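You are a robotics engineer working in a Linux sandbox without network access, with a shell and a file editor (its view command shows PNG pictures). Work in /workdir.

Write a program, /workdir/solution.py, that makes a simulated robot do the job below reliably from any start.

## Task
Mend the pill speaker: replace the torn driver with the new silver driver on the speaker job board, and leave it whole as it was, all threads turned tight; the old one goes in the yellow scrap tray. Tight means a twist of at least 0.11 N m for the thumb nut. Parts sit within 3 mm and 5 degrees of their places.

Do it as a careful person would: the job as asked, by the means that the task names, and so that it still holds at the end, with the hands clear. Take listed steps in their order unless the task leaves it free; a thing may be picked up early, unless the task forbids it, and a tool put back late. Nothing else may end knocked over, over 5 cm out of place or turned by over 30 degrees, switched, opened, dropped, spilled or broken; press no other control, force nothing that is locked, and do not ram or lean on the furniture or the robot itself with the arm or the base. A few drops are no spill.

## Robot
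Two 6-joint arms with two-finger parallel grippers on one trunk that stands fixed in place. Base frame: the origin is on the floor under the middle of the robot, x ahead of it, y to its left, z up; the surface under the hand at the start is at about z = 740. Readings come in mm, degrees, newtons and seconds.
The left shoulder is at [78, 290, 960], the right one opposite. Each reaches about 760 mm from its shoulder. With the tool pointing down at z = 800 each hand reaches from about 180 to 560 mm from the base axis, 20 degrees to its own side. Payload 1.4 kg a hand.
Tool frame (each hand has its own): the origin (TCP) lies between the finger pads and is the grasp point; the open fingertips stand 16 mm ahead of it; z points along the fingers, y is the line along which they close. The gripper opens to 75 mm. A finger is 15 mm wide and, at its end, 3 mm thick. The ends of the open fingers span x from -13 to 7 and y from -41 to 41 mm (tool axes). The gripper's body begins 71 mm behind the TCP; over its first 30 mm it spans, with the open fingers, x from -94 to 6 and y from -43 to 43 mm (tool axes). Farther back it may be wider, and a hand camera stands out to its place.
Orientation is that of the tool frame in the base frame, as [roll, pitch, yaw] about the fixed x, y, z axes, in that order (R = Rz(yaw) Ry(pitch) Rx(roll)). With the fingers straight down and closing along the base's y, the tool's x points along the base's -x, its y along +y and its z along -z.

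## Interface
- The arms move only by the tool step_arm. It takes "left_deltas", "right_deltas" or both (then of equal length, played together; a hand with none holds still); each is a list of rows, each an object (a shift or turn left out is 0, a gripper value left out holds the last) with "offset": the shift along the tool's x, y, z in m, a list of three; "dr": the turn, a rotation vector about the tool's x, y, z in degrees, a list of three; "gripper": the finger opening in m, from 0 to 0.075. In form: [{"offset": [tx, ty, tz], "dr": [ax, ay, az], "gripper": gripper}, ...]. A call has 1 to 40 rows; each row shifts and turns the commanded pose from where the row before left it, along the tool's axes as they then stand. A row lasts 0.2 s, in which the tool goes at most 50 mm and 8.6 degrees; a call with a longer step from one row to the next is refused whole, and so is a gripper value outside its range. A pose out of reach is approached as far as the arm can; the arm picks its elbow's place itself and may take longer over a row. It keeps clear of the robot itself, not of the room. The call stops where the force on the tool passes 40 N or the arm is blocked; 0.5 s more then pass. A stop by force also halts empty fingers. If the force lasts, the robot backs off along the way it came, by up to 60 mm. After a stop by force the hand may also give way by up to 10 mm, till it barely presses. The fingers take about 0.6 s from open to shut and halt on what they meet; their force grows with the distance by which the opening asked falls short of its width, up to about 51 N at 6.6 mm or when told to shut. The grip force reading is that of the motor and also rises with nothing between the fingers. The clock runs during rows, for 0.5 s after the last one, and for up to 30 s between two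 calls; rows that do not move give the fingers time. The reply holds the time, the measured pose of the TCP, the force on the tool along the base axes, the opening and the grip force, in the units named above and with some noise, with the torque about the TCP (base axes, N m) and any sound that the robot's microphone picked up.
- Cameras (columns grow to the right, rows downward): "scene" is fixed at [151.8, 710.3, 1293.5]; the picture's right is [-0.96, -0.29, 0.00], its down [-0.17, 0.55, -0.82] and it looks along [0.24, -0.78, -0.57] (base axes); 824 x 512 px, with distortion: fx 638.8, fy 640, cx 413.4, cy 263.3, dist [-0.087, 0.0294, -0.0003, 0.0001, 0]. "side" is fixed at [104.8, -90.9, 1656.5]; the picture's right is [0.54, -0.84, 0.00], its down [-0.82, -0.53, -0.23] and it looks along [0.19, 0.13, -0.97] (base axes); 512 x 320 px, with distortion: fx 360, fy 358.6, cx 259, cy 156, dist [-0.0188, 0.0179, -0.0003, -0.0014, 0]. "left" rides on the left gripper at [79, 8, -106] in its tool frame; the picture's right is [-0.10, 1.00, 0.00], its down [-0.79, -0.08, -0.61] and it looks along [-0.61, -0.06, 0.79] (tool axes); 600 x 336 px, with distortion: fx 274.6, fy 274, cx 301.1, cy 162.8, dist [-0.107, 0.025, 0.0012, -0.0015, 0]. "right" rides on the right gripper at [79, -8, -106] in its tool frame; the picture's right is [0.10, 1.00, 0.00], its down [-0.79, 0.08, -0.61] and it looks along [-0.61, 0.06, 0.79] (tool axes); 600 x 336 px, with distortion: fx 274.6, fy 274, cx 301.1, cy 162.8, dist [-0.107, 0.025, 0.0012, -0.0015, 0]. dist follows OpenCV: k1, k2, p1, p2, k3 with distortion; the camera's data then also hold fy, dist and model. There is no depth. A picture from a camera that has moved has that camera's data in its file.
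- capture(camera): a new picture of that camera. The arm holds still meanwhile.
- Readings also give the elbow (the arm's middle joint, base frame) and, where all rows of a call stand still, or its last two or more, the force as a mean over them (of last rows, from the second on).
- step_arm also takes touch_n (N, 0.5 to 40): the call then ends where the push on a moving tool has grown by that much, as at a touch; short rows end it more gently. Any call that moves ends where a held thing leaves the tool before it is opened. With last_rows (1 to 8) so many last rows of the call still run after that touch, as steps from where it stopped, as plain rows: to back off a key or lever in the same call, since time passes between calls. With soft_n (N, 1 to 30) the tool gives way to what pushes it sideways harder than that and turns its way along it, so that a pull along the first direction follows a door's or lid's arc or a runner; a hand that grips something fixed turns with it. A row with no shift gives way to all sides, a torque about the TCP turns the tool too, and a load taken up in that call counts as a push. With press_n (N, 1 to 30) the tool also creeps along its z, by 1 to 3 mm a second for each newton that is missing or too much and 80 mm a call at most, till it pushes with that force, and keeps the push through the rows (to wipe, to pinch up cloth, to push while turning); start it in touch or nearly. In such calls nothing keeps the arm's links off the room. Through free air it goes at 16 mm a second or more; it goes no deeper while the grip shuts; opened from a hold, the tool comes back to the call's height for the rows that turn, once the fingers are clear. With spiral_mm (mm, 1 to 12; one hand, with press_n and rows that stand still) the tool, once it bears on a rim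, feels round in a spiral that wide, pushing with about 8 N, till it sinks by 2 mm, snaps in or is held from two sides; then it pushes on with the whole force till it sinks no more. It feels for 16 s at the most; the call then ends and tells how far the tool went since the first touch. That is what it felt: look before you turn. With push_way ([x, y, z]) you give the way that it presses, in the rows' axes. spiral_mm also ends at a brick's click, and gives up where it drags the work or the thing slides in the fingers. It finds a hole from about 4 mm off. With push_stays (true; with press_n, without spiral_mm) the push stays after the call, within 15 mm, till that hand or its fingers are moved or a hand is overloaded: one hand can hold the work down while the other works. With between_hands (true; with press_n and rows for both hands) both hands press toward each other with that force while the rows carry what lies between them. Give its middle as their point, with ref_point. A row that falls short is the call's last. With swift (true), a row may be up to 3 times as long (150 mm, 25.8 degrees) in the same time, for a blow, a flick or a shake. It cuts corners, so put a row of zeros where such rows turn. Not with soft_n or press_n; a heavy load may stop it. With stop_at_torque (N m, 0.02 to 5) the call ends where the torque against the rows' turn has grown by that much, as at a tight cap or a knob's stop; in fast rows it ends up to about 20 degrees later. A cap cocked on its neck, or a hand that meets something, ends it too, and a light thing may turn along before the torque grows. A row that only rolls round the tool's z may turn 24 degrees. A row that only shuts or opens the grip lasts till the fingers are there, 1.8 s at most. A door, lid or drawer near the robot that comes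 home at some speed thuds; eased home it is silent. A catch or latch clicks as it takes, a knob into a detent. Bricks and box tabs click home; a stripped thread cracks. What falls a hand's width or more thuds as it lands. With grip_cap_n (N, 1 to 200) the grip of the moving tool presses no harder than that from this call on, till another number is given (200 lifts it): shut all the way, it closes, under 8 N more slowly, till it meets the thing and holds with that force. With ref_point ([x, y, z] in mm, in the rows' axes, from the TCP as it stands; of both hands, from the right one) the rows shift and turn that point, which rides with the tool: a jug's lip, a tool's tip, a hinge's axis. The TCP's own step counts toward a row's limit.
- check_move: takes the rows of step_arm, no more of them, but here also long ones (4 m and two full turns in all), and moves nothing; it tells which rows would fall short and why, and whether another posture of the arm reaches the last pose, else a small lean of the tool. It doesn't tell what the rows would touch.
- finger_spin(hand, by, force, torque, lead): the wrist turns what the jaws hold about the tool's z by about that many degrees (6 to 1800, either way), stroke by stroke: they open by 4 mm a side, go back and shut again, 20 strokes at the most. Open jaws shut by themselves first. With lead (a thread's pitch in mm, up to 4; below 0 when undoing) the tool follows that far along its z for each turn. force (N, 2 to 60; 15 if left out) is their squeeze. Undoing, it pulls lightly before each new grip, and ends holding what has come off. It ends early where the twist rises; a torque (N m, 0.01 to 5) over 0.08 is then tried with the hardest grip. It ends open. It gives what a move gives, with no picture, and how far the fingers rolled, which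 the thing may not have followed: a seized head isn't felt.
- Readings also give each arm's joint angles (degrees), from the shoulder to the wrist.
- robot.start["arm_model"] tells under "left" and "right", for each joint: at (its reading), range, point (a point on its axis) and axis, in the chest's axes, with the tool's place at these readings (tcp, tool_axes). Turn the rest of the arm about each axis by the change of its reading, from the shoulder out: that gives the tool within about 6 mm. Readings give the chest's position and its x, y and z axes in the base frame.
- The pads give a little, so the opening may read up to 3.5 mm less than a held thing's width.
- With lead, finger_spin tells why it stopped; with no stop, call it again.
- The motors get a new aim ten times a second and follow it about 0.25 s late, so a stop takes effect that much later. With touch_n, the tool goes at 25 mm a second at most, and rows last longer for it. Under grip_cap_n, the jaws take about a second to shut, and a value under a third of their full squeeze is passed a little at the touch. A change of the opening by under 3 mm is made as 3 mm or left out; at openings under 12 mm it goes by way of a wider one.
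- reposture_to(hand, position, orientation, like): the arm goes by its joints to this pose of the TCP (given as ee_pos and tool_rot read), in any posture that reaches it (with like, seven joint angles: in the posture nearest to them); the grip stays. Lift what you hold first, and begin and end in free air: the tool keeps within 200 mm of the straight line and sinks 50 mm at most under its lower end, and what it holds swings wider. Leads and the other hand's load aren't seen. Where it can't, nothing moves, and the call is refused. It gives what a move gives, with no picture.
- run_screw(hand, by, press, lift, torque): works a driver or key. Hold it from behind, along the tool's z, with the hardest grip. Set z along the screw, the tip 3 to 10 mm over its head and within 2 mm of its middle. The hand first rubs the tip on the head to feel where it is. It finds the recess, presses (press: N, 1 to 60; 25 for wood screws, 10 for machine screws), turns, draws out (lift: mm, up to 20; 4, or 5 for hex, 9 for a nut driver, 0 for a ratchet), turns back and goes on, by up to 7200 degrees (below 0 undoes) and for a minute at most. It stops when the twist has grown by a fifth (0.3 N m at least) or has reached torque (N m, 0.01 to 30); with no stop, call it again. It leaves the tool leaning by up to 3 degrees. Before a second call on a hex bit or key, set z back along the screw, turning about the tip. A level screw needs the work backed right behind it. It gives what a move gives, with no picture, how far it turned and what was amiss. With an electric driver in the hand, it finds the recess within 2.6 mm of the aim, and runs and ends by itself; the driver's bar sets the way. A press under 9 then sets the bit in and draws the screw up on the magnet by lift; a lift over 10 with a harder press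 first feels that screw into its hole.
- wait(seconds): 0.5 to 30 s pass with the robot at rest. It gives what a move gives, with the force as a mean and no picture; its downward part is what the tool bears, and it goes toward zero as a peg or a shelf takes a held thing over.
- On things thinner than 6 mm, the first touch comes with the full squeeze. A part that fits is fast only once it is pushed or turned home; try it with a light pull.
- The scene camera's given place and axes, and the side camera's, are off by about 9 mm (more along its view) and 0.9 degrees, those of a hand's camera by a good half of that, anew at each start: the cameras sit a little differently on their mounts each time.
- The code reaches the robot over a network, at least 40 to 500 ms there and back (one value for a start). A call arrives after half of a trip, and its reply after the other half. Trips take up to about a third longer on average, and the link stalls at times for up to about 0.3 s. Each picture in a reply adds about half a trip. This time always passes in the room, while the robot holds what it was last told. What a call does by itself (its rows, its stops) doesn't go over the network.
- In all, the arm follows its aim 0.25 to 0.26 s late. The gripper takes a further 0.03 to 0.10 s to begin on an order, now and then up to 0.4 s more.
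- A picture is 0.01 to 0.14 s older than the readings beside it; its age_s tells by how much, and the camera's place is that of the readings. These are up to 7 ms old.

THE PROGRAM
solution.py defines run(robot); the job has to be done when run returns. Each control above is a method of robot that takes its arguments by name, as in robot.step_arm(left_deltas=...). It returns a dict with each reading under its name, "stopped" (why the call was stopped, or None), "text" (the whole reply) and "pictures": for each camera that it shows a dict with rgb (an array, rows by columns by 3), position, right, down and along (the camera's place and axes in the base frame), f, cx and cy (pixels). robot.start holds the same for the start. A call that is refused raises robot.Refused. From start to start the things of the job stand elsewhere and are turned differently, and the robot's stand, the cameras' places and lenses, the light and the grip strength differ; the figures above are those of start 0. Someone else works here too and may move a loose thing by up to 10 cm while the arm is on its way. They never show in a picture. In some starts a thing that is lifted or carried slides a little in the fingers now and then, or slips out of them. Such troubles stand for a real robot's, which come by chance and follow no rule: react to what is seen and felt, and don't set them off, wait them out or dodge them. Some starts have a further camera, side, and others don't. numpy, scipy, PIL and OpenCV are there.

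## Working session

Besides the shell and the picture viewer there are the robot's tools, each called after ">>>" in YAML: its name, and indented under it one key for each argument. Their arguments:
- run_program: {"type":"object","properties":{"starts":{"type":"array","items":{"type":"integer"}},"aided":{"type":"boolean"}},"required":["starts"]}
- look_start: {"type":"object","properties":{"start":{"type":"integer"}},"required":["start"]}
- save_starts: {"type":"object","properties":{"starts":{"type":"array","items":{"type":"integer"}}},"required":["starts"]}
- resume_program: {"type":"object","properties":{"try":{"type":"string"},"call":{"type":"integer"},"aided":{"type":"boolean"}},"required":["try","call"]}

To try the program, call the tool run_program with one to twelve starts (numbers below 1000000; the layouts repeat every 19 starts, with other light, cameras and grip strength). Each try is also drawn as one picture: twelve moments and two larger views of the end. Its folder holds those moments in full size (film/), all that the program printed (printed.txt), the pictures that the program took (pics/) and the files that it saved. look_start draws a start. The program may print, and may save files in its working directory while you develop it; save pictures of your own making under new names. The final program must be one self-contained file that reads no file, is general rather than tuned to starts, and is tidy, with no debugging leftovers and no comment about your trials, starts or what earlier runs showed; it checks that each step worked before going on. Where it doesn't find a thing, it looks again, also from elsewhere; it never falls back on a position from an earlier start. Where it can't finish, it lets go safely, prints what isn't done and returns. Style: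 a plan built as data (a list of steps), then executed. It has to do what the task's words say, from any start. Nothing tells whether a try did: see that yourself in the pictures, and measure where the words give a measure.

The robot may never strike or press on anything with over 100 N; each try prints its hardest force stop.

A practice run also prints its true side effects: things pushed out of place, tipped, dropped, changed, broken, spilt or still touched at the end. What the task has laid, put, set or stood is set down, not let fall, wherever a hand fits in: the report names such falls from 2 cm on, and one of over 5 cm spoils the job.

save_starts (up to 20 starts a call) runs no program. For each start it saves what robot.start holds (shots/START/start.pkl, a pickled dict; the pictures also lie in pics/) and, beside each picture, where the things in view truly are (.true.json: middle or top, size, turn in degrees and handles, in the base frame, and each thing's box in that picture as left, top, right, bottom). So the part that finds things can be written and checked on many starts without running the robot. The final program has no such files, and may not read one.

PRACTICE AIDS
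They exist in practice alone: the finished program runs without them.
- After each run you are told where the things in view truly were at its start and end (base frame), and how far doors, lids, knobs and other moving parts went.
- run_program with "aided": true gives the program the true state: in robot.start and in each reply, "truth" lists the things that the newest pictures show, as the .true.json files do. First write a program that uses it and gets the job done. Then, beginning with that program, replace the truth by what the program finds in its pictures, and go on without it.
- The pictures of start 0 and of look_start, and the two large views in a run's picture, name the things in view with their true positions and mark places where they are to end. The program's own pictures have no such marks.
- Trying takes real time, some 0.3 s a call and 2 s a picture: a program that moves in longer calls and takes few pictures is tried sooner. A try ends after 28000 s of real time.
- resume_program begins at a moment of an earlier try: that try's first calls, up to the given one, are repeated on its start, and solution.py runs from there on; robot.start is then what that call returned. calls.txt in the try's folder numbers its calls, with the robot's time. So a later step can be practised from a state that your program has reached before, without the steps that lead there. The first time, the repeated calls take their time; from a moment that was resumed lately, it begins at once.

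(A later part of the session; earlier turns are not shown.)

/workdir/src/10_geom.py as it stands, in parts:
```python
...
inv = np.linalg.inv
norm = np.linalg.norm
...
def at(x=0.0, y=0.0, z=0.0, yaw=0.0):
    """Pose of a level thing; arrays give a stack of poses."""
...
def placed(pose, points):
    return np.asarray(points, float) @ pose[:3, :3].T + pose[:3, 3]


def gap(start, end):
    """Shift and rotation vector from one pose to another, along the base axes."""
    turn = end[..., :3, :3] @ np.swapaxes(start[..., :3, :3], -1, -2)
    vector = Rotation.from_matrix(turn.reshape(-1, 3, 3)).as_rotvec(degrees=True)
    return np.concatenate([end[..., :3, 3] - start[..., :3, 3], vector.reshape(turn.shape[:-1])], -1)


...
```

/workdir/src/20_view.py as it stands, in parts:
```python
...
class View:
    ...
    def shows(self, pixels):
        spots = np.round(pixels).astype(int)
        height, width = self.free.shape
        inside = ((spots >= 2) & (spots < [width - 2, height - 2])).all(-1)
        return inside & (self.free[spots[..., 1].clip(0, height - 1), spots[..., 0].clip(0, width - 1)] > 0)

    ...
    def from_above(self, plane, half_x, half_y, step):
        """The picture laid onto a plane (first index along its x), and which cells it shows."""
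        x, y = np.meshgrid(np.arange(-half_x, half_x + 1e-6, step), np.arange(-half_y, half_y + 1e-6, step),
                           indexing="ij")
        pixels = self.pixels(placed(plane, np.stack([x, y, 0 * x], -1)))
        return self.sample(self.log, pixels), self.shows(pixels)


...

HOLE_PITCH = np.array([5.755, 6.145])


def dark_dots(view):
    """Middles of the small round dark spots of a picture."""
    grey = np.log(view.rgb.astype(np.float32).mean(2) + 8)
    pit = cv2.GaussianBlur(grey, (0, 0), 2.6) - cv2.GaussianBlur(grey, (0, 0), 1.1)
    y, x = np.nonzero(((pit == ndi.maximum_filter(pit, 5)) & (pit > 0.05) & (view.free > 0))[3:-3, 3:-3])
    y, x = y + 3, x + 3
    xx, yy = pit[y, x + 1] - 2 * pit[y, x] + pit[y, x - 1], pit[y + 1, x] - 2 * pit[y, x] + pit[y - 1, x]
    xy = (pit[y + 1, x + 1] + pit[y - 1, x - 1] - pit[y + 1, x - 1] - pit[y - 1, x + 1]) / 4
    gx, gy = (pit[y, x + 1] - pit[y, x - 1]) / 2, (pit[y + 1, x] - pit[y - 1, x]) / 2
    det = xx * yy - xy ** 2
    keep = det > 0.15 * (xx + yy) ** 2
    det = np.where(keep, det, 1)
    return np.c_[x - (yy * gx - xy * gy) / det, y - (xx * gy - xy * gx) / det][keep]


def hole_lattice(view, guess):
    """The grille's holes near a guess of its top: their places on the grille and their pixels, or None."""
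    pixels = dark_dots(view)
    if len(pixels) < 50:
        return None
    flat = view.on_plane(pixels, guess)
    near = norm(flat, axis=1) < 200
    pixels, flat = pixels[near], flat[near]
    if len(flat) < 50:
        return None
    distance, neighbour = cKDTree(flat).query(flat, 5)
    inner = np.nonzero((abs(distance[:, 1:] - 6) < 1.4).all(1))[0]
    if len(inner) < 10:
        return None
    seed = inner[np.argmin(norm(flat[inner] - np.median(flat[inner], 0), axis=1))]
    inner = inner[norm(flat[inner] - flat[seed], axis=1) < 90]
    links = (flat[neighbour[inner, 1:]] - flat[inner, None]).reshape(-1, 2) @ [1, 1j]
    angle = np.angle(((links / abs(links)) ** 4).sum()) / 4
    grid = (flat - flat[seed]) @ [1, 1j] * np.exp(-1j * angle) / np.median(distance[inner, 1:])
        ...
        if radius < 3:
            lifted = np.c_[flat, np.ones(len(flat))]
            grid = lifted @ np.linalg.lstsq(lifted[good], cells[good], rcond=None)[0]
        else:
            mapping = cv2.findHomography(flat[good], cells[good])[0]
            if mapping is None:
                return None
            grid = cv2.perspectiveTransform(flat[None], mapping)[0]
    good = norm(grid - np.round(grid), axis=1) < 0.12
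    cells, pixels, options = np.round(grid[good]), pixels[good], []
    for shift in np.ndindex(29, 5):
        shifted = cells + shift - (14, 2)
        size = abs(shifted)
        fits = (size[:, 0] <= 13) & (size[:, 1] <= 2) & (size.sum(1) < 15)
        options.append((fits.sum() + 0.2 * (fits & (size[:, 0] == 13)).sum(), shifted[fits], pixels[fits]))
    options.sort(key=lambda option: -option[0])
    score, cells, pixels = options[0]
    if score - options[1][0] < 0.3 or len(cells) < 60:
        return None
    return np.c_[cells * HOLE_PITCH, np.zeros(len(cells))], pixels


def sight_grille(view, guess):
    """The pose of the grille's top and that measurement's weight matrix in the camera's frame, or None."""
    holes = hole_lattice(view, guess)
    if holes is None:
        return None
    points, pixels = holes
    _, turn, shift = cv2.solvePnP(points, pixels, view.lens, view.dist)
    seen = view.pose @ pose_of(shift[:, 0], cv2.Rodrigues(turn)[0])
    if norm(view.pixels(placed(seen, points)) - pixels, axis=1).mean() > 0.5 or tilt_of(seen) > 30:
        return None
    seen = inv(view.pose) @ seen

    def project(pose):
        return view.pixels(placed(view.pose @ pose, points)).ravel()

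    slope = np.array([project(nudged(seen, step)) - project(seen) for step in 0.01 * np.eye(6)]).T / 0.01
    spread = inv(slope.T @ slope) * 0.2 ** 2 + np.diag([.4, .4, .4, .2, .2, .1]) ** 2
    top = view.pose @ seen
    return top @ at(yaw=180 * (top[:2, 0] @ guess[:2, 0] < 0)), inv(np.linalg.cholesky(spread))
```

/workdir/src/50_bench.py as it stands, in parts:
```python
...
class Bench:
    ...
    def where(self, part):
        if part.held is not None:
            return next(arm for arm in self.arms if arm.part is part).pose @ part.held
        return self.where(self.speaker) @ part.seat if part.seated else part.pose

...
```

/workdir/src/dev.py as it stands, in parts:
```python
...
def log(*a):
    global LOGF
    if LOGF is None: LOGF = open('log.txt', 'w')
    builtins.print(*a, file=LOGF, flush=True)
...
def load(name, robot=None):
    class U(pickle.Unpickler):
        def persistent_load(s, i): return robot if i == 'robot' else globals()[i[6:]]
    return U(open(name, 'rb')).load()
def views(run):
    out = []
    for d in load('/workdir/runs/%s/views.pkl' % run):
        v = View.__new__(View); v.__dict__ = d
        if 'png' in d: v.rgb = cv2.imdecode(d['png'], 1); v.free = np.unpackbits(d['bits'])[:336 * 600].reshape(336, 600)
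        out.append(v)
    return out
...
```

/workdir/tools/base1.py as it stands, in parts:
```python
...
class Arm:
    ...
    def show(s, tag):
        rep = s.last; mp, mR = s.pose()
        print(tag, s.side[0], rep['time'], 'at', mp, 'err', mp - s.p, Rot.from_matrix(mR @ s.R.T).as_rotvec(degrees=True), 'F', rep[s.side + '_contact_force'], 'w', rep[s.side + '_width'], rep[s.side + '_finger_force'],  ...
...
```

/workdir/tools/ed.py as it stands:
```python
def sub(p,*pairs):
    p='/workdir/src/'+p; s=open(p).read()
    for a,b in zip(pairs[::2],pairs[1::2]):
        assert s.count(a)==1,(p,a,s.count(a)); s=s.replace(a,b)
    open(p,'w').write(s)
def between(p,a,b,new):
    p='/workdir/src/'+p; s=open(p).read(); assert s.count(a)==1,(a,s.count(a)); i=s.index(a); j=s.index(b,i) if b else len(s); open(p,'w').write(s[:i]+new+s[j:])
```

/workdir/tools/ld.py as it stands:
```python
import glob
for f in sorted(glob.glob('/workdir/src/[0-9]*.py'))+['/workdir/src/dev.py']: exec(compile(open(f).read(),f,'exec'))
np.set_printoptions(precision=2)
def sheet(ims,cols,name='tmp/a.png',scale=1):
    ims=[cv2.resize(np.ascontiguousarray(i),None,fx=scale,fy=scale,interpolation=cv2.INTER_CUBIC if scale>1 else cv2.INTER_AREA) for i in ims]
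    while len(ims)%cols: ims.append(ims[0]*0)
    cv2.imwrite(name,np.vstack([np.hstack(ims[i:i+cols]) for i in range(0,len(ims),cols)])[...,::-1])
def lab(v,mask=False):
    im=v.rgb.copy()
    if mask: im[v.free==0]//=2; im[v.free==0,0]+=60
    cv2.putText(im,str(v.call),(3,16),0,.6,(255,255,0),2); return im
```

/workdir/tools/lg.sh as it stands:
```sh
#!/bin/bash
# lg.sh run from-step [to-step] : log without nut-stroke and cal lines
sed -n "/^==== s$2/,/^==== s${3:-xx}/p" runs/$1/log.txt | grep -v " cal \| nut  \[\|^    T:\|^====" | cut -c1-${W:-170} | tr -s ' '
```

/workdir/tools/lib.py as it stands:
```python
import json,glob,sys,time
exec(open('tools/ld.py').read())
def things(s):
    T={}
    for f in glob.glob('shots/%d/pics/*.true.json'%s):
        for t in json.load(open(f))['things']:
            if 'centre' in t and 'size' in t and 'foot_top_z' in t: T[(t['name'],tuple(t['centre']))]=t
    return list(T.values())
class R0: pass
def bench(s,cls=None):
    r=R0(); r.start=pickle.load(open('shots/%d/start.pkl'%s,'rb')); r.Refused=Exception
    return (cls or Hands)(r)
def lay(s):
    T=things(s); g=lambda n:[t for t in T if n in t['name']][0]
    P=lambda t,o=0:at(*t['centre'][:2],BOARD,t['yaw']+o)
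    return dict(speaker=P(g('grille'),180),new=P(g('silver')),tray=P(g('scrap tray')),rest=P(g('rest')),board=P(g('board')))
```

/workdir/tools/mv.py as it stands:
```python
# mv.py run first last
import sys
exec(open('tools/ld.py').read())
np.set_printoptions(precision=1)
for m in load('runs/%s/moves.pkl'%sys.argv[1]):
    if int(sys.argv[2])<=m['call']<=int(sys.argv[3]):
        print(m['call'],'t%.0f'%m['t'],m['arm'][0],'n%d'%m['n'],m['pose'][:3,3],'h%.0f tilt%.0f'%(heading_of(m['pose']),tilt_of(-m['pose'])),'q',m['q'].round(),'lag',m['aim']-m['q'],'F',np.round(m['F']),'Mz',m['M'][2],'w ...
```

View /workdir/tmp/a.png

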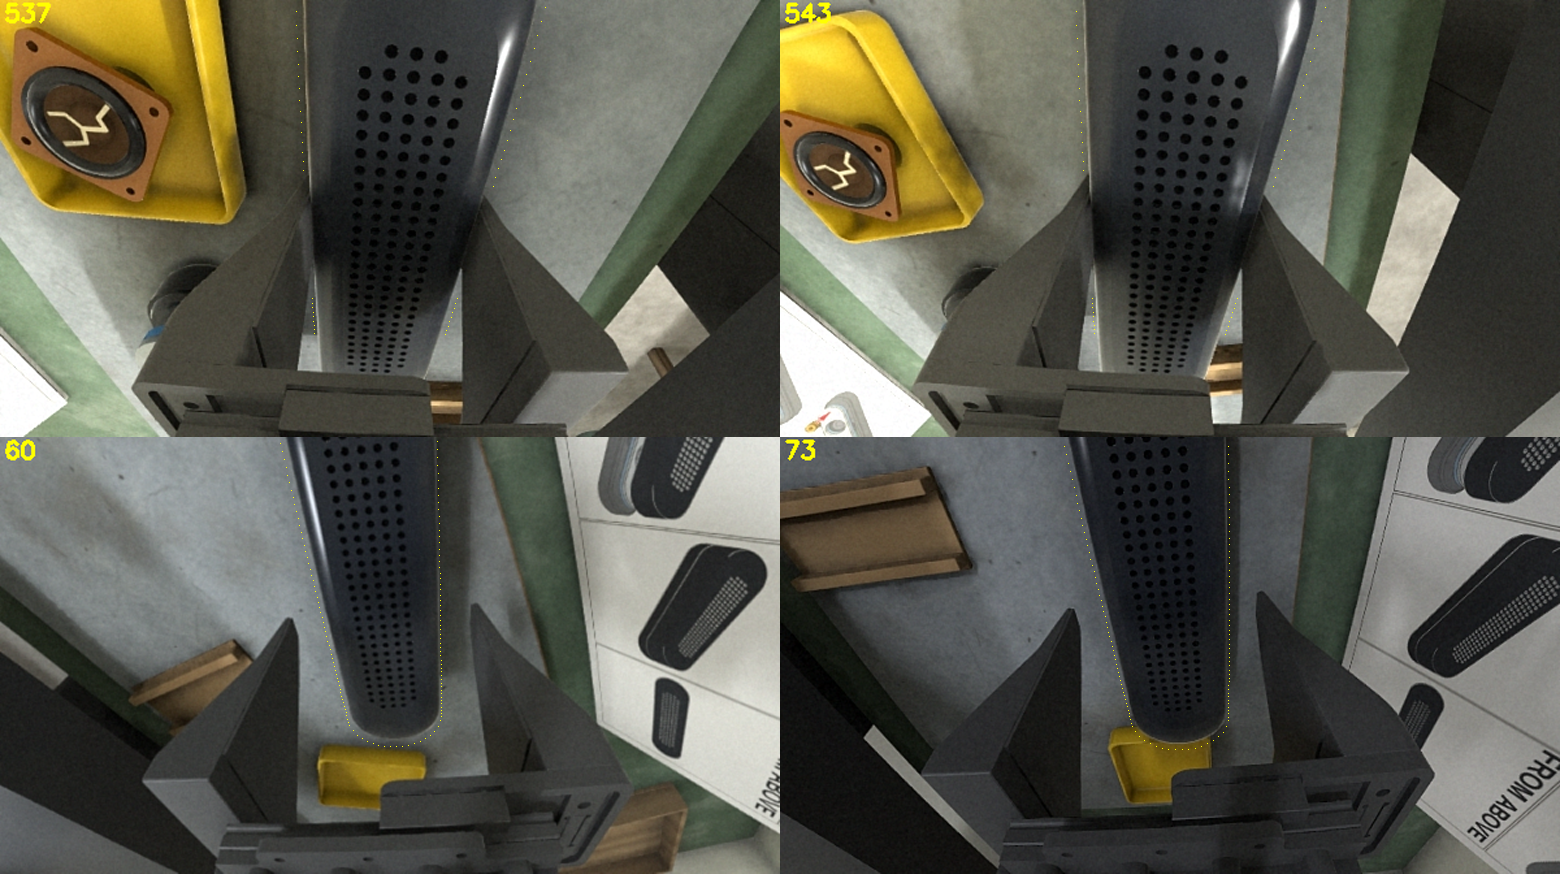

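```bash
cd /workdir; cat > tools/h1.py <<'E'
exec(open('tools/ld.py').read())
ims=[]
for run,c in (('033_start5',537),('033_start5',543),('033_start0',60),('033_start18',73)):
    v={v.call:v for v in views(run)}[c]; f=[f for f in load('runs/%s/fits.pkl'%run) if f['call']==c][0]
    top=f['guess']@at(z=38 if f['name']=='grille' else 60)
    px=dark_dots(v); im=cv2.resize(v.rgb,None,fx=2,fy=2,interpolation=cv2.INTER_CUBIC)
    im=(255*(im/255.)**.6).astype(np.uint8)
    for p in px: cv2.circle(im,tuple(np.round((p+.5)*2-.5).astype(int).tolist()),1,(255,0,0),-1)
    ims.append(im[:,400:800]); print(c,len(px),hole_lattice(v,top) is None)
sheet(ims,4)
E
python tools/h1.py
```

```text
537 359 True
543 299 True
60 352 True
73 556 True
```

View /workdir/tmp/a.png

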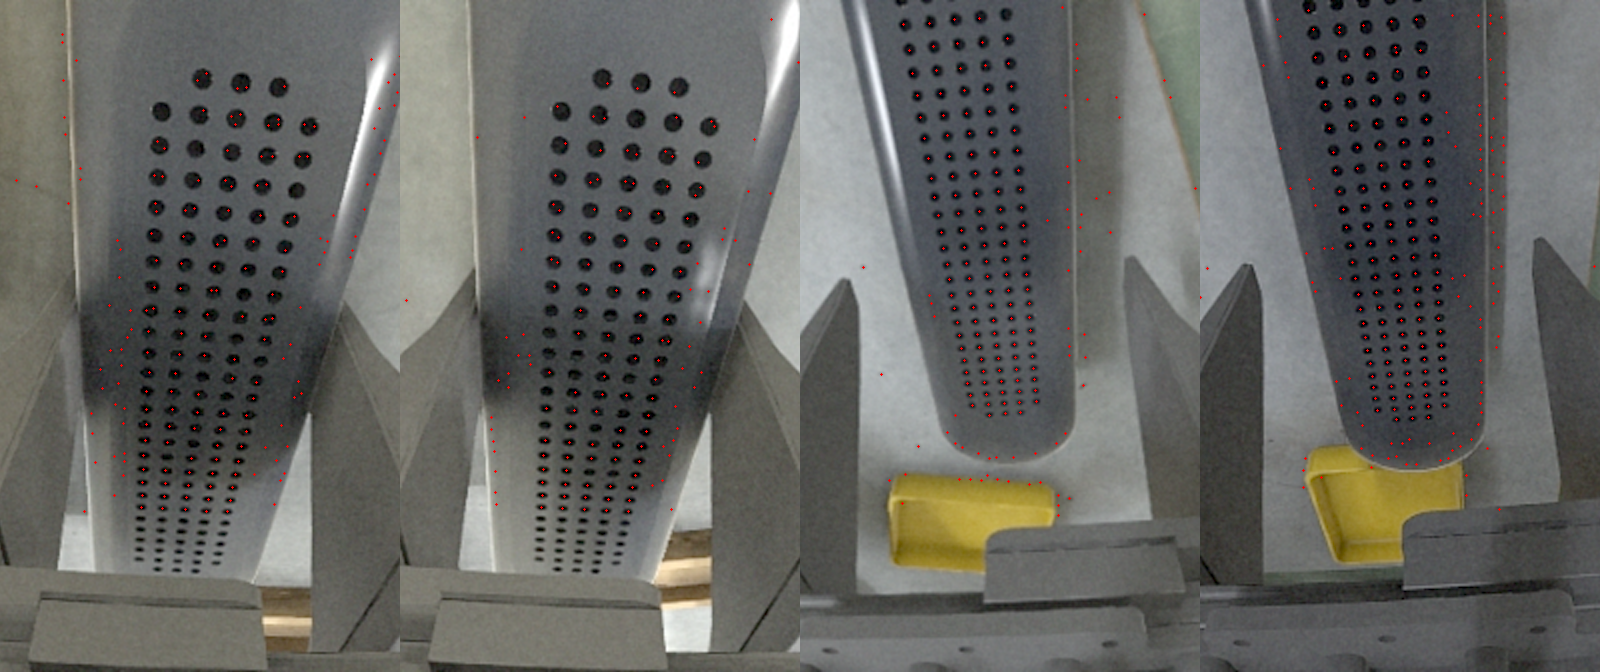

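```bash
cd /workdir; cp src/20_view.py tmp/20_view_old.py; cat > tmp/e.py <<'E'
exec(open('tools/ed.py').read())
between('src/20_view.py','def dark_dots','    if len(flat) < 50:\n        return None\n    distance','''def dark_dots(view, plane):
    """Middles of the small round dark spots on a plane, in its frame."""
    flat, shown = view.from_above(plane, 190, 190, 0.5)
    grey = np.log(np.exp(flat).mean(2).clip(30) - 22)
    pit = cv2.GaussianBlur(grey, (0, 0), 4.2) - cv2.GaussianBlur(grey, (0, 0), 1.9)
    i, j = np.nonzero((pit == ndi.maximum_filter(pit, 7)) & (pit > 0.05) & ndi.minimum_filter(shown, 9, mode="constant"))
    ii, jj = pit[i + 1, j] - 2 * pit[i, j] + pit[i - 1, j], pit[i, j + 1] - 2 * pit[i, j] + pit[i, j - 1]
    ij = (pit[i + 1, j + 1] + pit[i - 1, j - 1] - pit[i + 1, j - 1] - pit[i - 1, j + 1]) / 4
    gi, gj = (pit[i + 1, j] - pit[i - 1, j]) / 2, (pit[i, j + 1] - pit[i, j - 1]) / 2
    det = ii * jj - ij ** 2
    keep = det > 0.12 * (ii + jj) ** 2
    det = np.where(keep, det, 1)
    return np.c_[i - (jj * gi - ij * gj) / det, j - (ii * gj - ij * gi) / det][keep] * 0.5 - 190


def hole_lattice(view, guess):
    """The grille's holes near a guess of its top: their places on the grille and their pixels, or None."""
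    flat = dark_dots(view, guess)
''')
between('src/20_view.py','    good = norm(grid - np.round(grid), axis=1) < 0.12','def sight_grille','''    good = norm(grid - np.round(grid), axis=1) < 0.12
    cells, options = np.round(grid[good]), []

    def pixels(spots):
        return view.pixels(placed(guess, np.c_[spots, np.zeros(len(spots))]))

    for shift in np.array(list(np.ndindex(29, 5))) - (14, 2):
        size = abs(cells + shift)
        fits = (size[:, 0] <= 13) & (size[:, 1] <= 2) & (size.sum(1) < 15)
        due = view.shows(pixels(cv2.perspectiveTransform((HOLE_CELLS - shift)[None], inv(mapping))[0])).sum()
        options.append((1.5 * fits.sum() - 0.5 * due, (cells + shift)[fits], flat[good][fits]))
    options.sort(key=lambda option: -option[0])
    score, cells, spots = options[0]
    if score - options[1][0] < 1.4 or len(cells) < 60:
        return None
    return np.c_[cells * HOLE_PITCH, np.zeros(len(cells))], pixels(spots)


''')
sub('src/20_view.py','HOLE_PITCH = np.array([5.755, 6.145])\n','HOLE_PITCH = np.array([5.755, 6.145])\nHOLE_CELLS = np.array([(i, j) for i in range(-13, 14) for j in range(-2, 3) if abs(i) + abs(j) < 15], float)\n')
E
cat tools/ed.py; python tmp/e.py; sed -n '/^def hole_lattice/,/^def sight/p' src/20_view.py | head -20
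cat > tools/h2.py <<'E'
exec(open('tools/ld.py').read())
import time
old={}; exec(open('src/10_geom.py').read()+open('tmp/20_view_old.py').read(),old)
n=[0,0,0]; R=[]; D=[]
for run in sorted(glob.glob('runs/03[0-3]_start*')):
    run=run[5:]
    try: vs=views(run); F={f['call']:f for f in load('runs/%s/fits.pkl'%run) if len(f['edges'])==1 and f['name'] in('grille','speaker')}
    except Exception as e: continue
    cal={int(l.split()[0][1:]):np.array(l.split('[')[1].split(']')[0].split(),float) for l in open('runs/%s/log.txt'%run) if ' cal ' in l}
    for v in vs:
        if v.call in F: f=F[v.call]; top=f['guess']@at(z=38 if f['name']=='grille' else 60)
        elif v.call in cal: c=cal[v.call]; top=at(c[0],c[1],809,c[2])
        else: continue
        t=time.time(); a=sight_grille(v,top); t=time.time()-t; b=old['sight_grille'](v,top); n[0]+=1; n[1]+=a is not None; n[2]+=b is not None
        if a is None or b is None: print(run,v.call,a is not None,b is not None, '' if a is None else gap(top,a[0]))
        else:
            D.append(gap(a[0],b[0]))
            if abs(D[-1]).max()>1.5: print(run,v.call,D[-1])
            r=[]
            for hl in (hole_lattice,old['hole_lattice']):
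                p,x=hl(v,top); _,tu,sh=cv2.solvePnP(p,x,v.lens,v.dist); r+=[norm(cv2.projectPoints(p,tu,sh,v.lens,v.dist)[0][:,0]-x,axis=1).mean(),len(p)]
            R.append(r)
print(n,t,np.mean(R,0),np.mean(D,0),np.std(D,0))
E
python tools/h2.py
```

```text
def sub(p,*pairs):
    p='/workdir/src/'+p; s=open(p).read()
    for a,b in zip(pairs[::2],pairs[1::2]):
        assert s.count(a)==1,(p,a,s.count(a)); s=s.replace(a,b)
    open(p,'w').write(s)
def between(p,a,b,new):
    p='/workdir/src/'+p; s=open(p).read(); assert s.count(a)==1,(a,s.count(a)); i=s.index(a); j=s.index(b,i) if b else len(s); open(p,'w').write(s[:i]+new+s[j:])
def hole_lattice(view, guess):
    """The grille's holes near a guess of its top: their places on the grille and their pixels, or None."""
    pixels = dark_dots(view)
    if len(pixels) < 50:
        return None
    flat = view.on_plane(pixels, guess)
    near = norm(flat, axis=1) < 200
    pixels, flat = pixels[near], flat[near]
    if len(flat) < 50:
        return None
    distance, neighbour = cKDTree(flat).query(flat, 5)
    inner = np.nonzero((abs(distance[:, 1:] - 6) < 1.4).all(1))[0]
    if len(inner) < 10:
        return None
    seed = inner[np.argmin(norm(flat[inner] - np.median(flat[inner], 0), axis=1))]
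    inner = inner[norm(flat[inner] - flat[seed], axis=1) < 90]
    links = (flat[neighbour[inner, 1:]] - flat[inner, None]).reshape(-1, 2) @ [1, 1j]
    angle = np.angle(((links / abs(links)) ** 4).sum()) / 4
    grid = (flat - flat[seed]) @ [1, 1j] * np.exp(-1j * angle) / np.median(distance[inner, 1:])
    if grid[inner].imag.std() > grid[inner].real.std():
033_start0 60 False False 
033_start18 73 False False 
033_start5 537 False False 
033_start5 543 False False 
[145, 141, 141] 0.01074981689453125 [  0.15 126.21   0.15 126.21] [ 0.  0.  0.  0. -0.  0.] [0. 0. 0. 0. 0. 0.]Traceback (most recent call last):
  File "/workdir/tmp/e.py", line 2, in <module>
    between('src/20_view.py','def dark_dots','    if len(flat) < 50:\n        return None\n    distance','''def dark_dots(view, plane):
    ~~~~~~~^^^^^^^^^^^^^^^^^^^^^^^^^^^^^^^^^^^^^^^^^^^^^^^^^^^^^^^^^^^^^^^^^^^^^^^^^^^^^^^^^^^^^^^^^^^^^^^^^^^^^^^^^^^^^^^^^^^^^^^^^^^^
        """Middles of the small round dark spots on a plane, in its frame."""
        ^^^^^^^^^^^^^^^^^^^^^^^^^^^^^^^^^^^^^^^^^^^^^^^^^^^^^^^^^^^^^^^^^^^^^
    ...<15 lines>...
        flat = dark_dots(view, guess)
        ^^^^^^^^^^^^^^^^^^^^^^^^^^^^^
    ''')
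    ^^^^
  File "<string>", line 7, in between
FileNotFoundError: [Errno 2] No such file or directory: '/workdir/src/src/20_view.py'
```

```bash
cd /workdir; sed -i "s#'src/20_view.py'#'20_view.py'#" tmp/e.py; python tmp/e.py; python tools/h2.py
```

```text
033_start0 60 True False [ 0.29 -0.41 -0.27  0.02 -0.   -0.03]
033_start11 101 False True 
033_start11 127 False True 
033_start18 73 True False [ 0.03 -0.74  0.08 -0.09  0.24 -0.12]
033_start5 537 True False [ 0.06  0.03 -0.2  -0.03 -0.06 -0.2 ]
033_start5 543 True False [ 0.05 -0.01 -0.17 -0.06 -0.05 -0.24]
[145, 143, 141] 0.06819939613342285 [  0.11 127.57   0.15 126.33] [-0.02  0.05  0.04  0.02 -0.02  0.01] [0.04 0.11 0.18 0.08 0.1  0.02]
```

```bash
cd /workdir; grep -n "c101\|c127" runs/033_start11/log.txt; cat > tools/h1.py <<'E'
exec(open('tools/ld.py').read())
ims=[]
for run,c in (('033_start11',101),('033_start11',127)):
    v={v.call:v for v in views(run)}[c]
    cal={int(l.split()[0][1:]):np.array(l.split('[')[1].split(']')[0].split(),float) for l in open('runs/%s/log.txt'%run) if ' cal ' in l}
    k=cal[c]; top=at(k[0],k[1],809,k[2])
    d=dark_dots(v,top); px=v.pixels(placed(top,np.c_[d,0*d[:,0]])); im=cv2.resize(v.rgb,None,fx=2,fy=2,interpolation=cv2.INTER_CUBIC)
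    im=(255*(im/255.)**.6).astype(np.uint8)
    for p in px: cv2.circle(im,tuple(np.round((p+.5)*2-.5).astype(int).tolist()),1,(255,0,0),-1)
    ims.append(im[:520,200:1000]); print(c,len(px),hole_lattice(v,top) is None)
sheet(ims,2)
E
python tools/h1.py
```

```text
40:      c101 cal l n22 worst 1.9 [348.8 196.1 106.4]
46:      c127 l speaker  [348.7 196.4 749.2] 106.4 d [-0.1  0.4  0.2  0.2  0.2 -0. ] ag 0.00
101 246 TrueTraceback (most recent call last):
  File "/workdir/tools/h1.py", line 6, in <module>
    k=cal[c]; top=at(k[0],k[1],809,k[2])
      ~~~^^^
KeyError: 127
```

View /workdir/tmp/a.png

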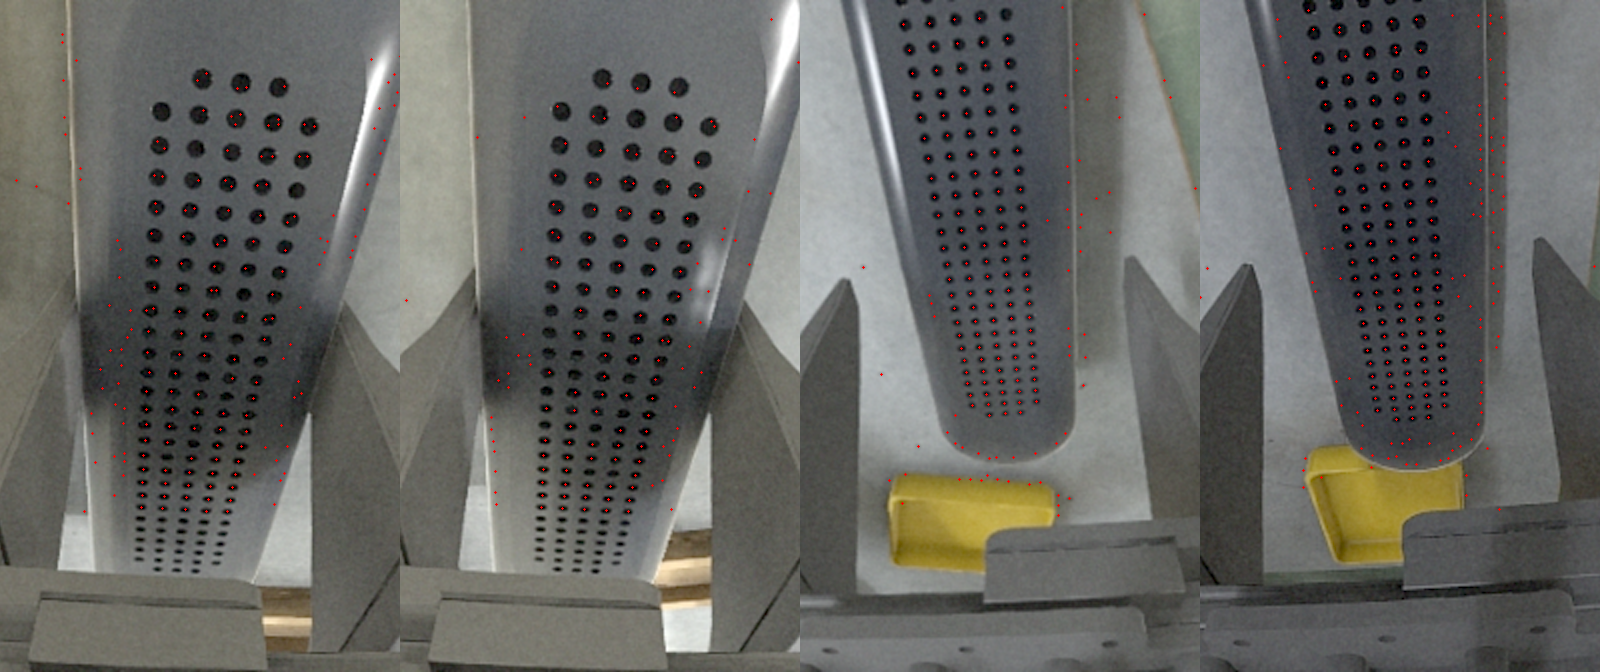

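```bash
cd /workdir; sed -i 's/k=cal\[c\]/k=cal[101]/' tools/h1.py; python tools/h1.py
```

```text
101 246 True
127 300 True
```

View /workdir/tmp/a.png

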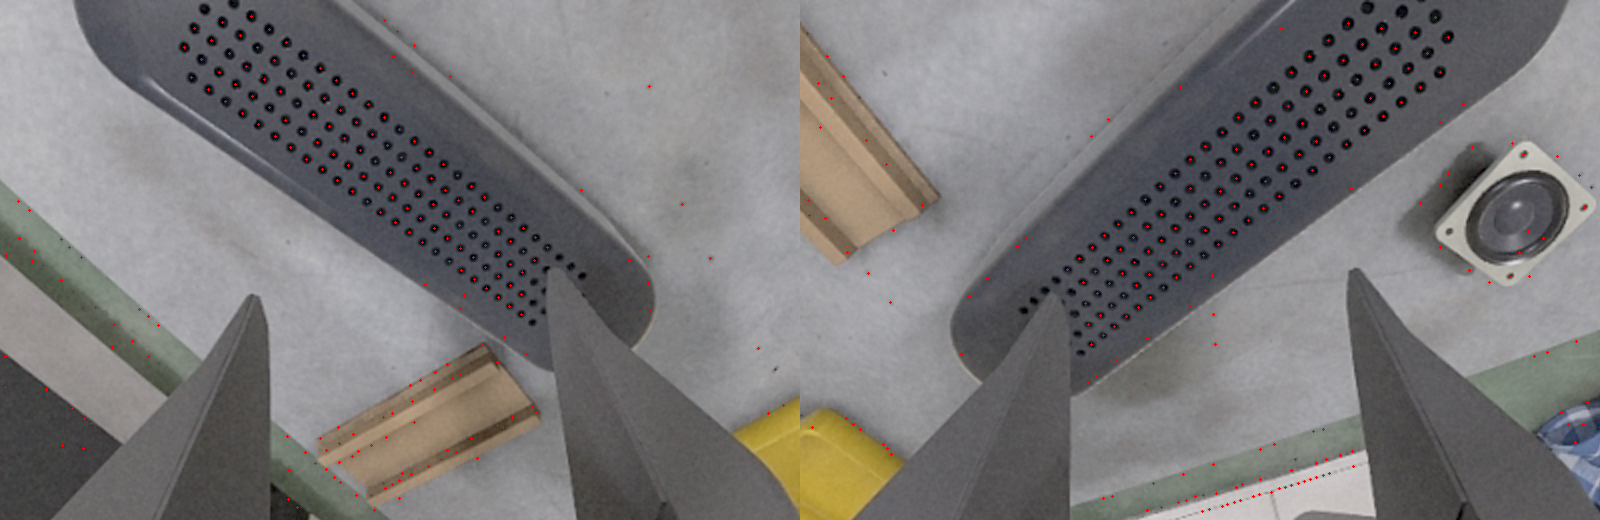

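```bash
cd /workdir; cat > tmp/e.py <<'E'
exec(open('tools/ed.py').read())
sub('20_view.py','''    """Middles of the small round dark spots on a plane, in its frame."""
    flat, shown = view.from_above(plane, 190, 190, 0.5)
''','''    """Middles of the small round dark spots on a plane, in its frame, and a test of where they would show."""
    flat, shown = view.from_above(plane, 190, 190, 0.5)
    shown = ndi.minimum_filter(shown, 7, mode="constant")
''',' & ndi.minimum_filter(shown, 9, mode="constant"))',' & shown)',
'''    return np.c_[i - (jj * gi - ij * gj) / det, j - (ii * gj - ij * gi) / det][keep] * 0.5 - 190
''','''    return (np.c_[i - (jj * gi - ij * gj) / det, j - (ii * gj - ij * gi) / det][keep] * 0.5 - 190,
            lambda spots: shown[tuple(np.round(2 * spots + 380).clip(0, 760).astype(int).T)])
''','    flat = dark_dots(view, guess)\n','    flat, shows = dark_dots(view, guess)\n',
'''

    def pixels(spots):
        return view.pixels(placed(guess, np.c_[spots, np.zeros(len(spots))]))

''','\n',
'view.shows(pixels(cv2.perspectiveTransform((HOLE_CELLS - shift)[None], inv(mapping))[0])).sum()','shows(cv2.perspectiveTransform((HOLE_CELLS - shift)[None], inv(mapping))[0]).sum()',
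'< 1.4 or len','< 0.9 or len',
'    return np.c_[cells * HOLE_PITCH, np.zeros(len(cells))], pixels(spots)','    zeros = np.zeros(len(cells))\n    return np.c_[cells * HOLE_PITCH, zeros], view.pixels(placed(guess, np.c_[spots, zeros]))')
E
python tmp/e.py; python tools/h2.py; python tools/mv.py 033_start5 485 500; python tools/mv.py 033_start0 146 166; tools/lg.sh 033_start0 04 05
```

```text
033_start0 60 True False [ 0.29 -0.41 -0.27  0.02 -0.   -0.03]
033_start18 73 True False [ 0.03 -0.74  0.08 -0.09  0.24 -0.12]
033_start5 537 True False [ 0.06  0.03 -0.2  -0.03 -0.06 -0.2 ]
033_start5 543 True False [ 0.04 -0.01 -0.16 -0.07 -0.06 -0.24]
[145, 145, 141] 0.09161639213562012 [  0.11 127.59   0.15 126.21] [-0.02  0.05  0.05  0.02 -0.02  0.01] [0.04 0.11 0.18 0.08 0.1  0.02]
485 t1172 l n38 [402.9 218.2 813.7] h42 tilt1 q [  8.  34. 100.  47.  88.  50.] lag [0. 0. 0. 0. 0. 0.] F [2. 0. 1.] Mz -0.12 w 18.6 screw/stroke stopped in row 13 (left hand): the torque grew by the amount asked; the commanded pose is now the measured one
486 t1173 l n2 [403.5 218.3 813.7] h40 tilt1 q [ 8. 34. 99. 48. 88. 48.] lag [ 0.4  1.2 -1.2  0.8 -0.  -2.6] F [-5.  0.  1.] Mz 0.2 w 18.6 screw/tighten 
487 t1174 l n2 [404.2 218.6 813.8] h39 tilt1 q [ 8. 35. 99. 48. 88. 47.] lag [ 0.4  1.3 -1.3  0.9 -0.1 -2.6] F [-6.  1.  1.] Mz 0.2 w 18.6 screw/tighten 
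488 t1176 l n2 [407.1 218.8 813.8] h37 tilt1 q [ 8. 35. 97. 49. 88. 45.] lag [ 0.5  1.1 -0.9  0.9 -0.  -2.7] F [-6.  1. -0.] Mz 0.23 w 18.6 screw/tighten 
489 t1177 l n2 [409.2 219.3 813.7] h36 tilt1 q [ 8. 36. 96. 49. 88. 44.] lag [ 0.5  1.1 -1.   0.8  0.  -2.7] F [-7.  0. -1.] Mz 0.27 w 18.6 screw/tighten 
490 t1178 l n1 [406.7 219.1 814.2] h34 tilt2 q [ 8. 36. 96. 50. 88. 43.] lag [ 0.3  1.1 -1.   0.4 -0.  -1.8] F [-5.  2.  1.] Mz 0.05 w 29.7 screw/let_go 
491 t1180 l n4 [405.8 219.  837.7] h35 tilt2 q [ 8. 33. 94. 54. 88. 43.] lag [ 0.2 -1.  -1.4  0.8 -0.  -0.7] F [ 0.  0. -3.] Mz -0.04 w 29.7 screw/let_go 
492 t1182 l n2 [406.6 218.2 861.2] h34 tilt1 q [ 8. 31. 92. 58. 88. 43.] lag [-0.2 -0.5 -1.5  1.  -0.  -0.7] F [ 0.  0. -2.] Mz -0.07 w 41.7 screw/let_go 
495 t1188 l n21 [317.3 -17.5 823. ] h-88 tilt1 q [ 54.  45.  77.  58.  88. -34.] lag [ 0.4  0.   2.4 -1.3 -0.4 -1.3] F [-0.  0.  2.] Mz 0.03 w 74.7 travel/cross 
498 t1191 l n1 [317.  -18.3 823.1] h-88 tilt1 q [ 54.  45.  77.  58.  88. -34.] lag [ 0.   0.   0.  -0.  -0.  -0.1] F [0. 2. 0.] Mz 0.04 w 74.7 free_hands/grip 
500 t1194 l n3 [316.9 -16.6 838.3] h-88 tilt1 q [ 54.  44.  75.  61.  88. -34.] lag [ 0.  -1.4 -1.3  0.7 -0.1 -0.1] F [ 0.  0. -2.] Mz 0.01 w 74.7 free_hands/rise 
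147 t330 l n18 [396.8 205.4 827.2] h-89 tilt36 q [  6.  27. 110.  44.  56. -79.] lag [ 0.2  0.7  0.8 -1.5 -0.9 -0.3] F [-0.  0.  2.] Mz 0.06 w 75.0 pull_grille/cross 
148 t332 l n7 [401.4 206.3 823.3] h-90 tilt36 q [  6.  27. 111.  42.  55. -81.] lag [ 0.5  0.9  0.8 -0.9  0.9  1.2] F [1. 1. 3.] Mz -0.08 w 75.0 pull_grille/approach 
149 t335 l n7 [399.3 206.  766.7] h-90 tilt36 q [  6.  35. 114.  31.  55. -81.] lag [ 0.4  1.1  0.3 -0.8  0.9  1. ] F [-1.  1.  2.] Mz -0.02 w 75.0 pull_grille 
150 t340 r n23 [400.3 132.7 846.7] h90 tilt45 q [ 45.  46.  77.  24.  60. -35.] lag [ 0.4  1.1  0.5 -1.1 -0.9 -0.4] F [-0. -1.  1.] Mz -0.1 w 75.0 pull_grille/cross 
151 t343 r n7 [402.1 134.4 835.5] h90 tilt45 q [ 45.  47.  78.  21.  60. -36.] lag [ 0.4  1.3  0.9 -1.2  1.   0.8] F [ 1. -0.  2.] Mz 0.07 w 75.0 pull_grille/approach 
152 t345 r n5 [401.6 134.3 804.1] h90 tilt45 q [ 45.  50.  80.  16.  60. -35.] lag [ 0.4  1.2  0.9 -1.2  0.9  0.7] F [1. 0. 3.] Mz 0.09 w 75.0 pull_grille 
153 t346 l n1 [400.2 205.7 765.7] h-90 tilt36 q [  6.  35. 114.  31.  56. -80.] lag [ 0.3  0.9  0.4 -0.5  0.6  0.8] F [-1.  1.  3.] Mz -0.15 w 58.0 pull_grille/close_on/grip 
154 t348 r n1 [400.4 135.  803.1] h90 tilt45 q [ 46.  50.  80.  16.  60. -35.] lag [ 0.3  1.1  0.9 -1.2  1.   0.5] F [ 2. -0.  5.] Mz 0.16 w 57.1 pull_grille/close_on/grip 
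160 t359 l n1 [400.  204.9 765.2] h-90 tilt36 q [  6.  35. 114.  31.  56. -80.] lag [-0.  -0.2 -0.1 -0.3  0.1  0.1] F [ 1.  2. -1.] Mz 0.0 w 74.8 pull_grille/grip 
161 t362 l n12 [401.5 296.2 875.9] h-90 tilt36 q [ -9.  25. 100.  65.  56. -98.] lag [-0.4 -1.2 -0.8  0.8  0.4 -0.7] F [ 1. -2. -3.] Mz 0.01 w 75.0 pull_grille 
162 t367 l n21 [271.9 320.8 960. ] h-0 tilt0 q [ -4.   0. 110.  75.  91.  -2.] lag [-0.3  0.4 -0.5  0.4  0.6  0.8] F [-5.  0. -2.] Mz -0.07 w 75.0 park/cross 
163 t369 r n5 [401.5 135.5 843.7] h91 tilt45 q [ 45.  47.  76.  24.  61. -36.] lag [-0.  -1.9 -0.9  0.8  0.6 -0.3] F [-1.  0. -3.] Mz -0.03 w 57.1 pull_grille 
164 t372 r n8 [402.  143.  819.9] h91 tilt47 q [ 45.  49.  80.  16.  59. -35.] lag [-0.2  1.6  1.1 -0.8  0.1  0.2] F [-0. -1.  3.] Mz -0.04 w 57.1 pull_grille 
# pull the grille off
 pull_grille c143 t316
 c146 l speaker [400.1 170.2 749.1] 90.4 d [-0. 0.9 0.1 0.2 0.3 0. ] ag 0.00
 ! 157 step_arm None ['heard: pop']
 TROUBLE the housing comes up with the grille @ _run_code:88/<module>:75/take_out:1742/pull_grille:1567
 regroup c164 t372
 search c168 t377 speaker
 c171 l speaker [400.1 175.5 751.3] 90.8 d [-0. 5.3 2.3 -1. -0.3 0.3] ag 0.00
 search c171 t385 new driver
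 c173 l new driver [327.3 262.6 749.4] 96.8 d [-0.3 0.1 0.4 0. -0.1 0.1] ag 0.96
 survey c173 t387
 pull_grille c194 t419
 c197 l speaker [399.8 174.3 750.7] 90.6 d [-0.3 -1.1 1.7 -1. 0.2 -0.2] ag 0.00
 put c215 t474 right [373.5 -45.5 749. ] 120
 c223 r grille [375.1 -47.9 747.7] 119.7 d [ 1. -0.9 -1.3 -0.2 0.3 0.2] ag 0.00
```

```bash
cd /workdir; tools/lg.sh 033_start18 03 | head -70; cat tools/t24.py | head -60
```

```text
# bring the speaker within reach of both arms
 choose_place c58 t107
 -> [403.6 118. ] 90 worker left holder right cpu 21.2
 pick c58 t107 speaker left ease 20
 c60 l speaker [422.5 135.7 749.5] 105.5 d [ 0.3 0.7 0.5 0.2 -0. -0. ] ag 0.00
 put c65 t142 left [403.6 118. 749. ] 90
 c73 l speaker NONE
 TROUBLE the speaker isn't where it was @ get_ready:1729/carry_speaker:1470/put:1439/see:1156
 regroup c73 t154
 search c76 t158 speaker
 c78 l speaker [400.5 117.8 749.3] 89.3 d [-0.6 -0.7 0.3 0. -0.1 -0. ] ag 0.00
 search c78 t161 new driver
 c80 l new driver [435.7 399.4 749.6] 77.1 d [ 0.4 -0.2 0.6 0. -0.1 -0. ] ag 0.95
 survey c80 t165
 choose_place c90 t180
 -> [400.5 117.8] 89 worker left holder right cpu 12.3
 learn_arms c90 t180
 survey c122 t268
# pull the grille off
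 pull_grille c143 t303
 c146 l speaker [399.2 121.8 749.4] 89.4 d [-0.6 -0. 0.4 -0. 0.5 -0.1] ag 0.00
 ! 158 step_arm None ['heard: pop']
 put c166 t368 left [328.5 344.5 749. ] -105
 c174 l grille [328.2 346. 749.1] -105.4 d [ 1.5 -0.6 0.1 0.2 -0.1 0. ] ag 0.00
# unscrew the first thumb nut
 unscrew c174 t388 first nut
 c176 l speaker [398.3 123.9 749.4] 89.4 d [-0.8 2. 0.4 0.2 -0.1 0.1] ag 0.59
 comes_off c210 t489 left first nut
 c211 l speaker [398.7 123.2 750. ] 89.9 d [-0.9 -0.8 1. 0.2 -0.1 0.5] ag 0.81
 c213 l speaker [398.8 123.5 750. ] 90.0 d [ 0.1 0.2 0. -0. -0.1 0.1] ag 0.74
 c214 l first nut (held) [398.5 214.3 825.7] -0.2 d [-0.1 -2.1 -0. -0. 0. 0. ] ag 0.92
 put c214 t492 left [438.5 319.5 749. ] 0
 c216 l first nut (held) [436.7 318.1 769.2] -0.1 d [ 0. 0.1 0. -0. 0. 0. ] ag 0.92
# unscrew the second thumb nut
 unscrew c222 t506 second nut
 c224 l speaker [400.4 121.2 749.8] 90.0 d [ 1.7 -2. 0.8 -0.1 -0.2 0.1] ag 0.70
 comes_off c258 t614 left second nut
 c259 l speaker [400.6 119.1 749.9] 91.8 d [ 0.9 -1.2 0.9 -0. -0.1 1.8] ag 0.63
 c261 l speaker [400.9 118.9 750.6] 91.8 d [ 0.2 -0.2 0.7 -0. -0.1 0. ] ag 0.69
 c262 l second nut (held) [402.6 27.6 824.3] -0.1 d [ 0.1 -1. -0. -0. 0. 0. ] ag 0.88
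 put c262 t617 left [398.5 279.5 749. ] 0
 c264 l second nut (held) [396.3 279.1 769.7] -0.2 d [ 0. 0.1 -0.3 -0. 0. 0. ] ag 0.88
# take the clamp plate out
 TROUBLE there is no room for the plate @ _run_module_as_main:203/_run_code:88/<module>:75/take_out:1748
 regroup c270 t632
 search c274 t638 speaker
 c276 l speaker [399.3 120.6 749.3] 91.6 d [-1.3 -0.1 0.3 -0. -0.1 -0.2] ag 0.61
 search c276 t642 grille
 c278 l grille [328.8 346.1 748.9] -105.4 d [ 0.6 0.1 -0.1 0.1 -0.3 0. ] ag 0.00
 search c278 t647 first nut
 search c280 t650 second nut
 search c282 t652 new driver
 c284 l new driver [433.7 404.5 749.6] 77.4 d [ 0. 0.3 0.6 0. -0. -0. ] ag 0.93
 survey c284 t655
 TROUBLE there is no room for the plate @ _run_module_as_main:203/_run_code:88/<module>:75/take_out:1748
 regroup c305 t689
 search c308 t694 speaker
 c311 l speaker [398.6 119.5 749.5] 91.5 d [-0.7 0.5 0.5 0. -0.1 -0.1] ag 0.62
 search c311 t700 grille
 c313 l grille [329. 345.5 748.8] -105.5 d [ 0.2 -0.6 -0.2 0.3 -0.3 -0.1] ag 0.00
 search c313 t704 first nut
 search c315 t707 second nut
 search c317 t710 new driver
 c319 l new driver [433.6 405.2 749.5] 77.6 d [-0.3 -0.7 0.5 0. -0. 0. ] ag 0.90
 survey c319 t712
 TROUBLE there is no room for the plate @ _run_module_as_main:203/_run_code:88/<module>:75/take_out:1748
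exec(open('tools/lib.py').read())
def setup(s):
    b=bench(s,Job); T=lay(s)
    b.speaker.pose=T['speaker']; b.tray.pose=T['tray']; b.parts['new driver'].pose=T['new']
    pose=T['board']; pose=pose@at(yaw=-90*round(yaw_of(pose)/90))
    width,length=330,660
    b.board=pose,np.array([165,330.])
    b.clutter=[(b.board[0] @ at(x, y), half, BOARD + 35) for x, y, half in ((width / 2 + 118, 0, (100, 600)), (0, length / 2 + 118, (400, 100)), (0, -length / 2 - 118, (400, 100)))]
    b.clutter.append((T['rest']@at(yaw=-90*round(yaw_of(T['rest'])/90)),(59,33),BOARD+18))
    b.nearest(b.speaker.pose,b.arms)[0].learned=True
    return b
def P(p): return np.round(np.c_[(520-p[:,1])*.55,(680-p[:,0])*.55]).astype(np.int32)
def box(im,pose,half,c,t=1): cv2.polylines(im,[P(placed(pose,[[a*half[0],b*half[1],0] for a,b in ((1,1),(1,-1),(-1,-1),(-1,1))]))],True,c,t)
def picture(b,s,place):
    im=np.full((300,500,3),255,np.uint8); box(im,*b.board,(150,150,150))
    for p,h,_ in b.blocks(): box(im,p,h,(0,0,0))
    if place is not None: box(im,place,(115,29),(255,0,0),2)
    for q in b.parts.values():
        if q.spot is not None:
            box(im,q.spot,np.array(q.size[:2])/2,(0,0,255)); cv2.putText(im,q.name[:3],tuple(P(q.spot[None,:3,3])[0].tolist()),0,.4,(0,120,0))
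    cv2.putText(im,'%d w:%s h:%s'%(s,b.worker and b.worker.side[0],b.holder and b.holder.side[0]),(3,16),0,.6,(0,0,0),2)
    return im
if __name__=='__main__':
  ims=[]
  for s in map(int,sys.argv[1:]):
    b=setup(s); t=time.time(); place=None
    try:
        place=b.choose_place(); t=time.time()-t
        start=b.speaker.pose; ce=b.carries(place[None])[1][0]; b.speaker.pose=place
        out=[]
        for n in ('torn driver','new driver'):
            q=b.parts[n]; w=b.direct(b.takers(q),b.givers(q)); out.append('%s:%s'%(n[:4],'relay' if w is None else '%s%.0f'%(w.arm.side[0],w.ease)))
        print(s,'%.1fs'%t,'move',gap(start,place)[[0,1,5]].round(),'carry %.0f pull %.0f allot %.0f'%(ce,b.pull()[0],b.allot()),b.worker.side,*out)
        b.speaker.pose=start
    except Trouble as e: print(s,e)
    ims.append(picture(b,s,place))
  sheet(ims,4 if len(ims)>9 else 3,name='tmp/p%s.png'%sys.argv[1])
```

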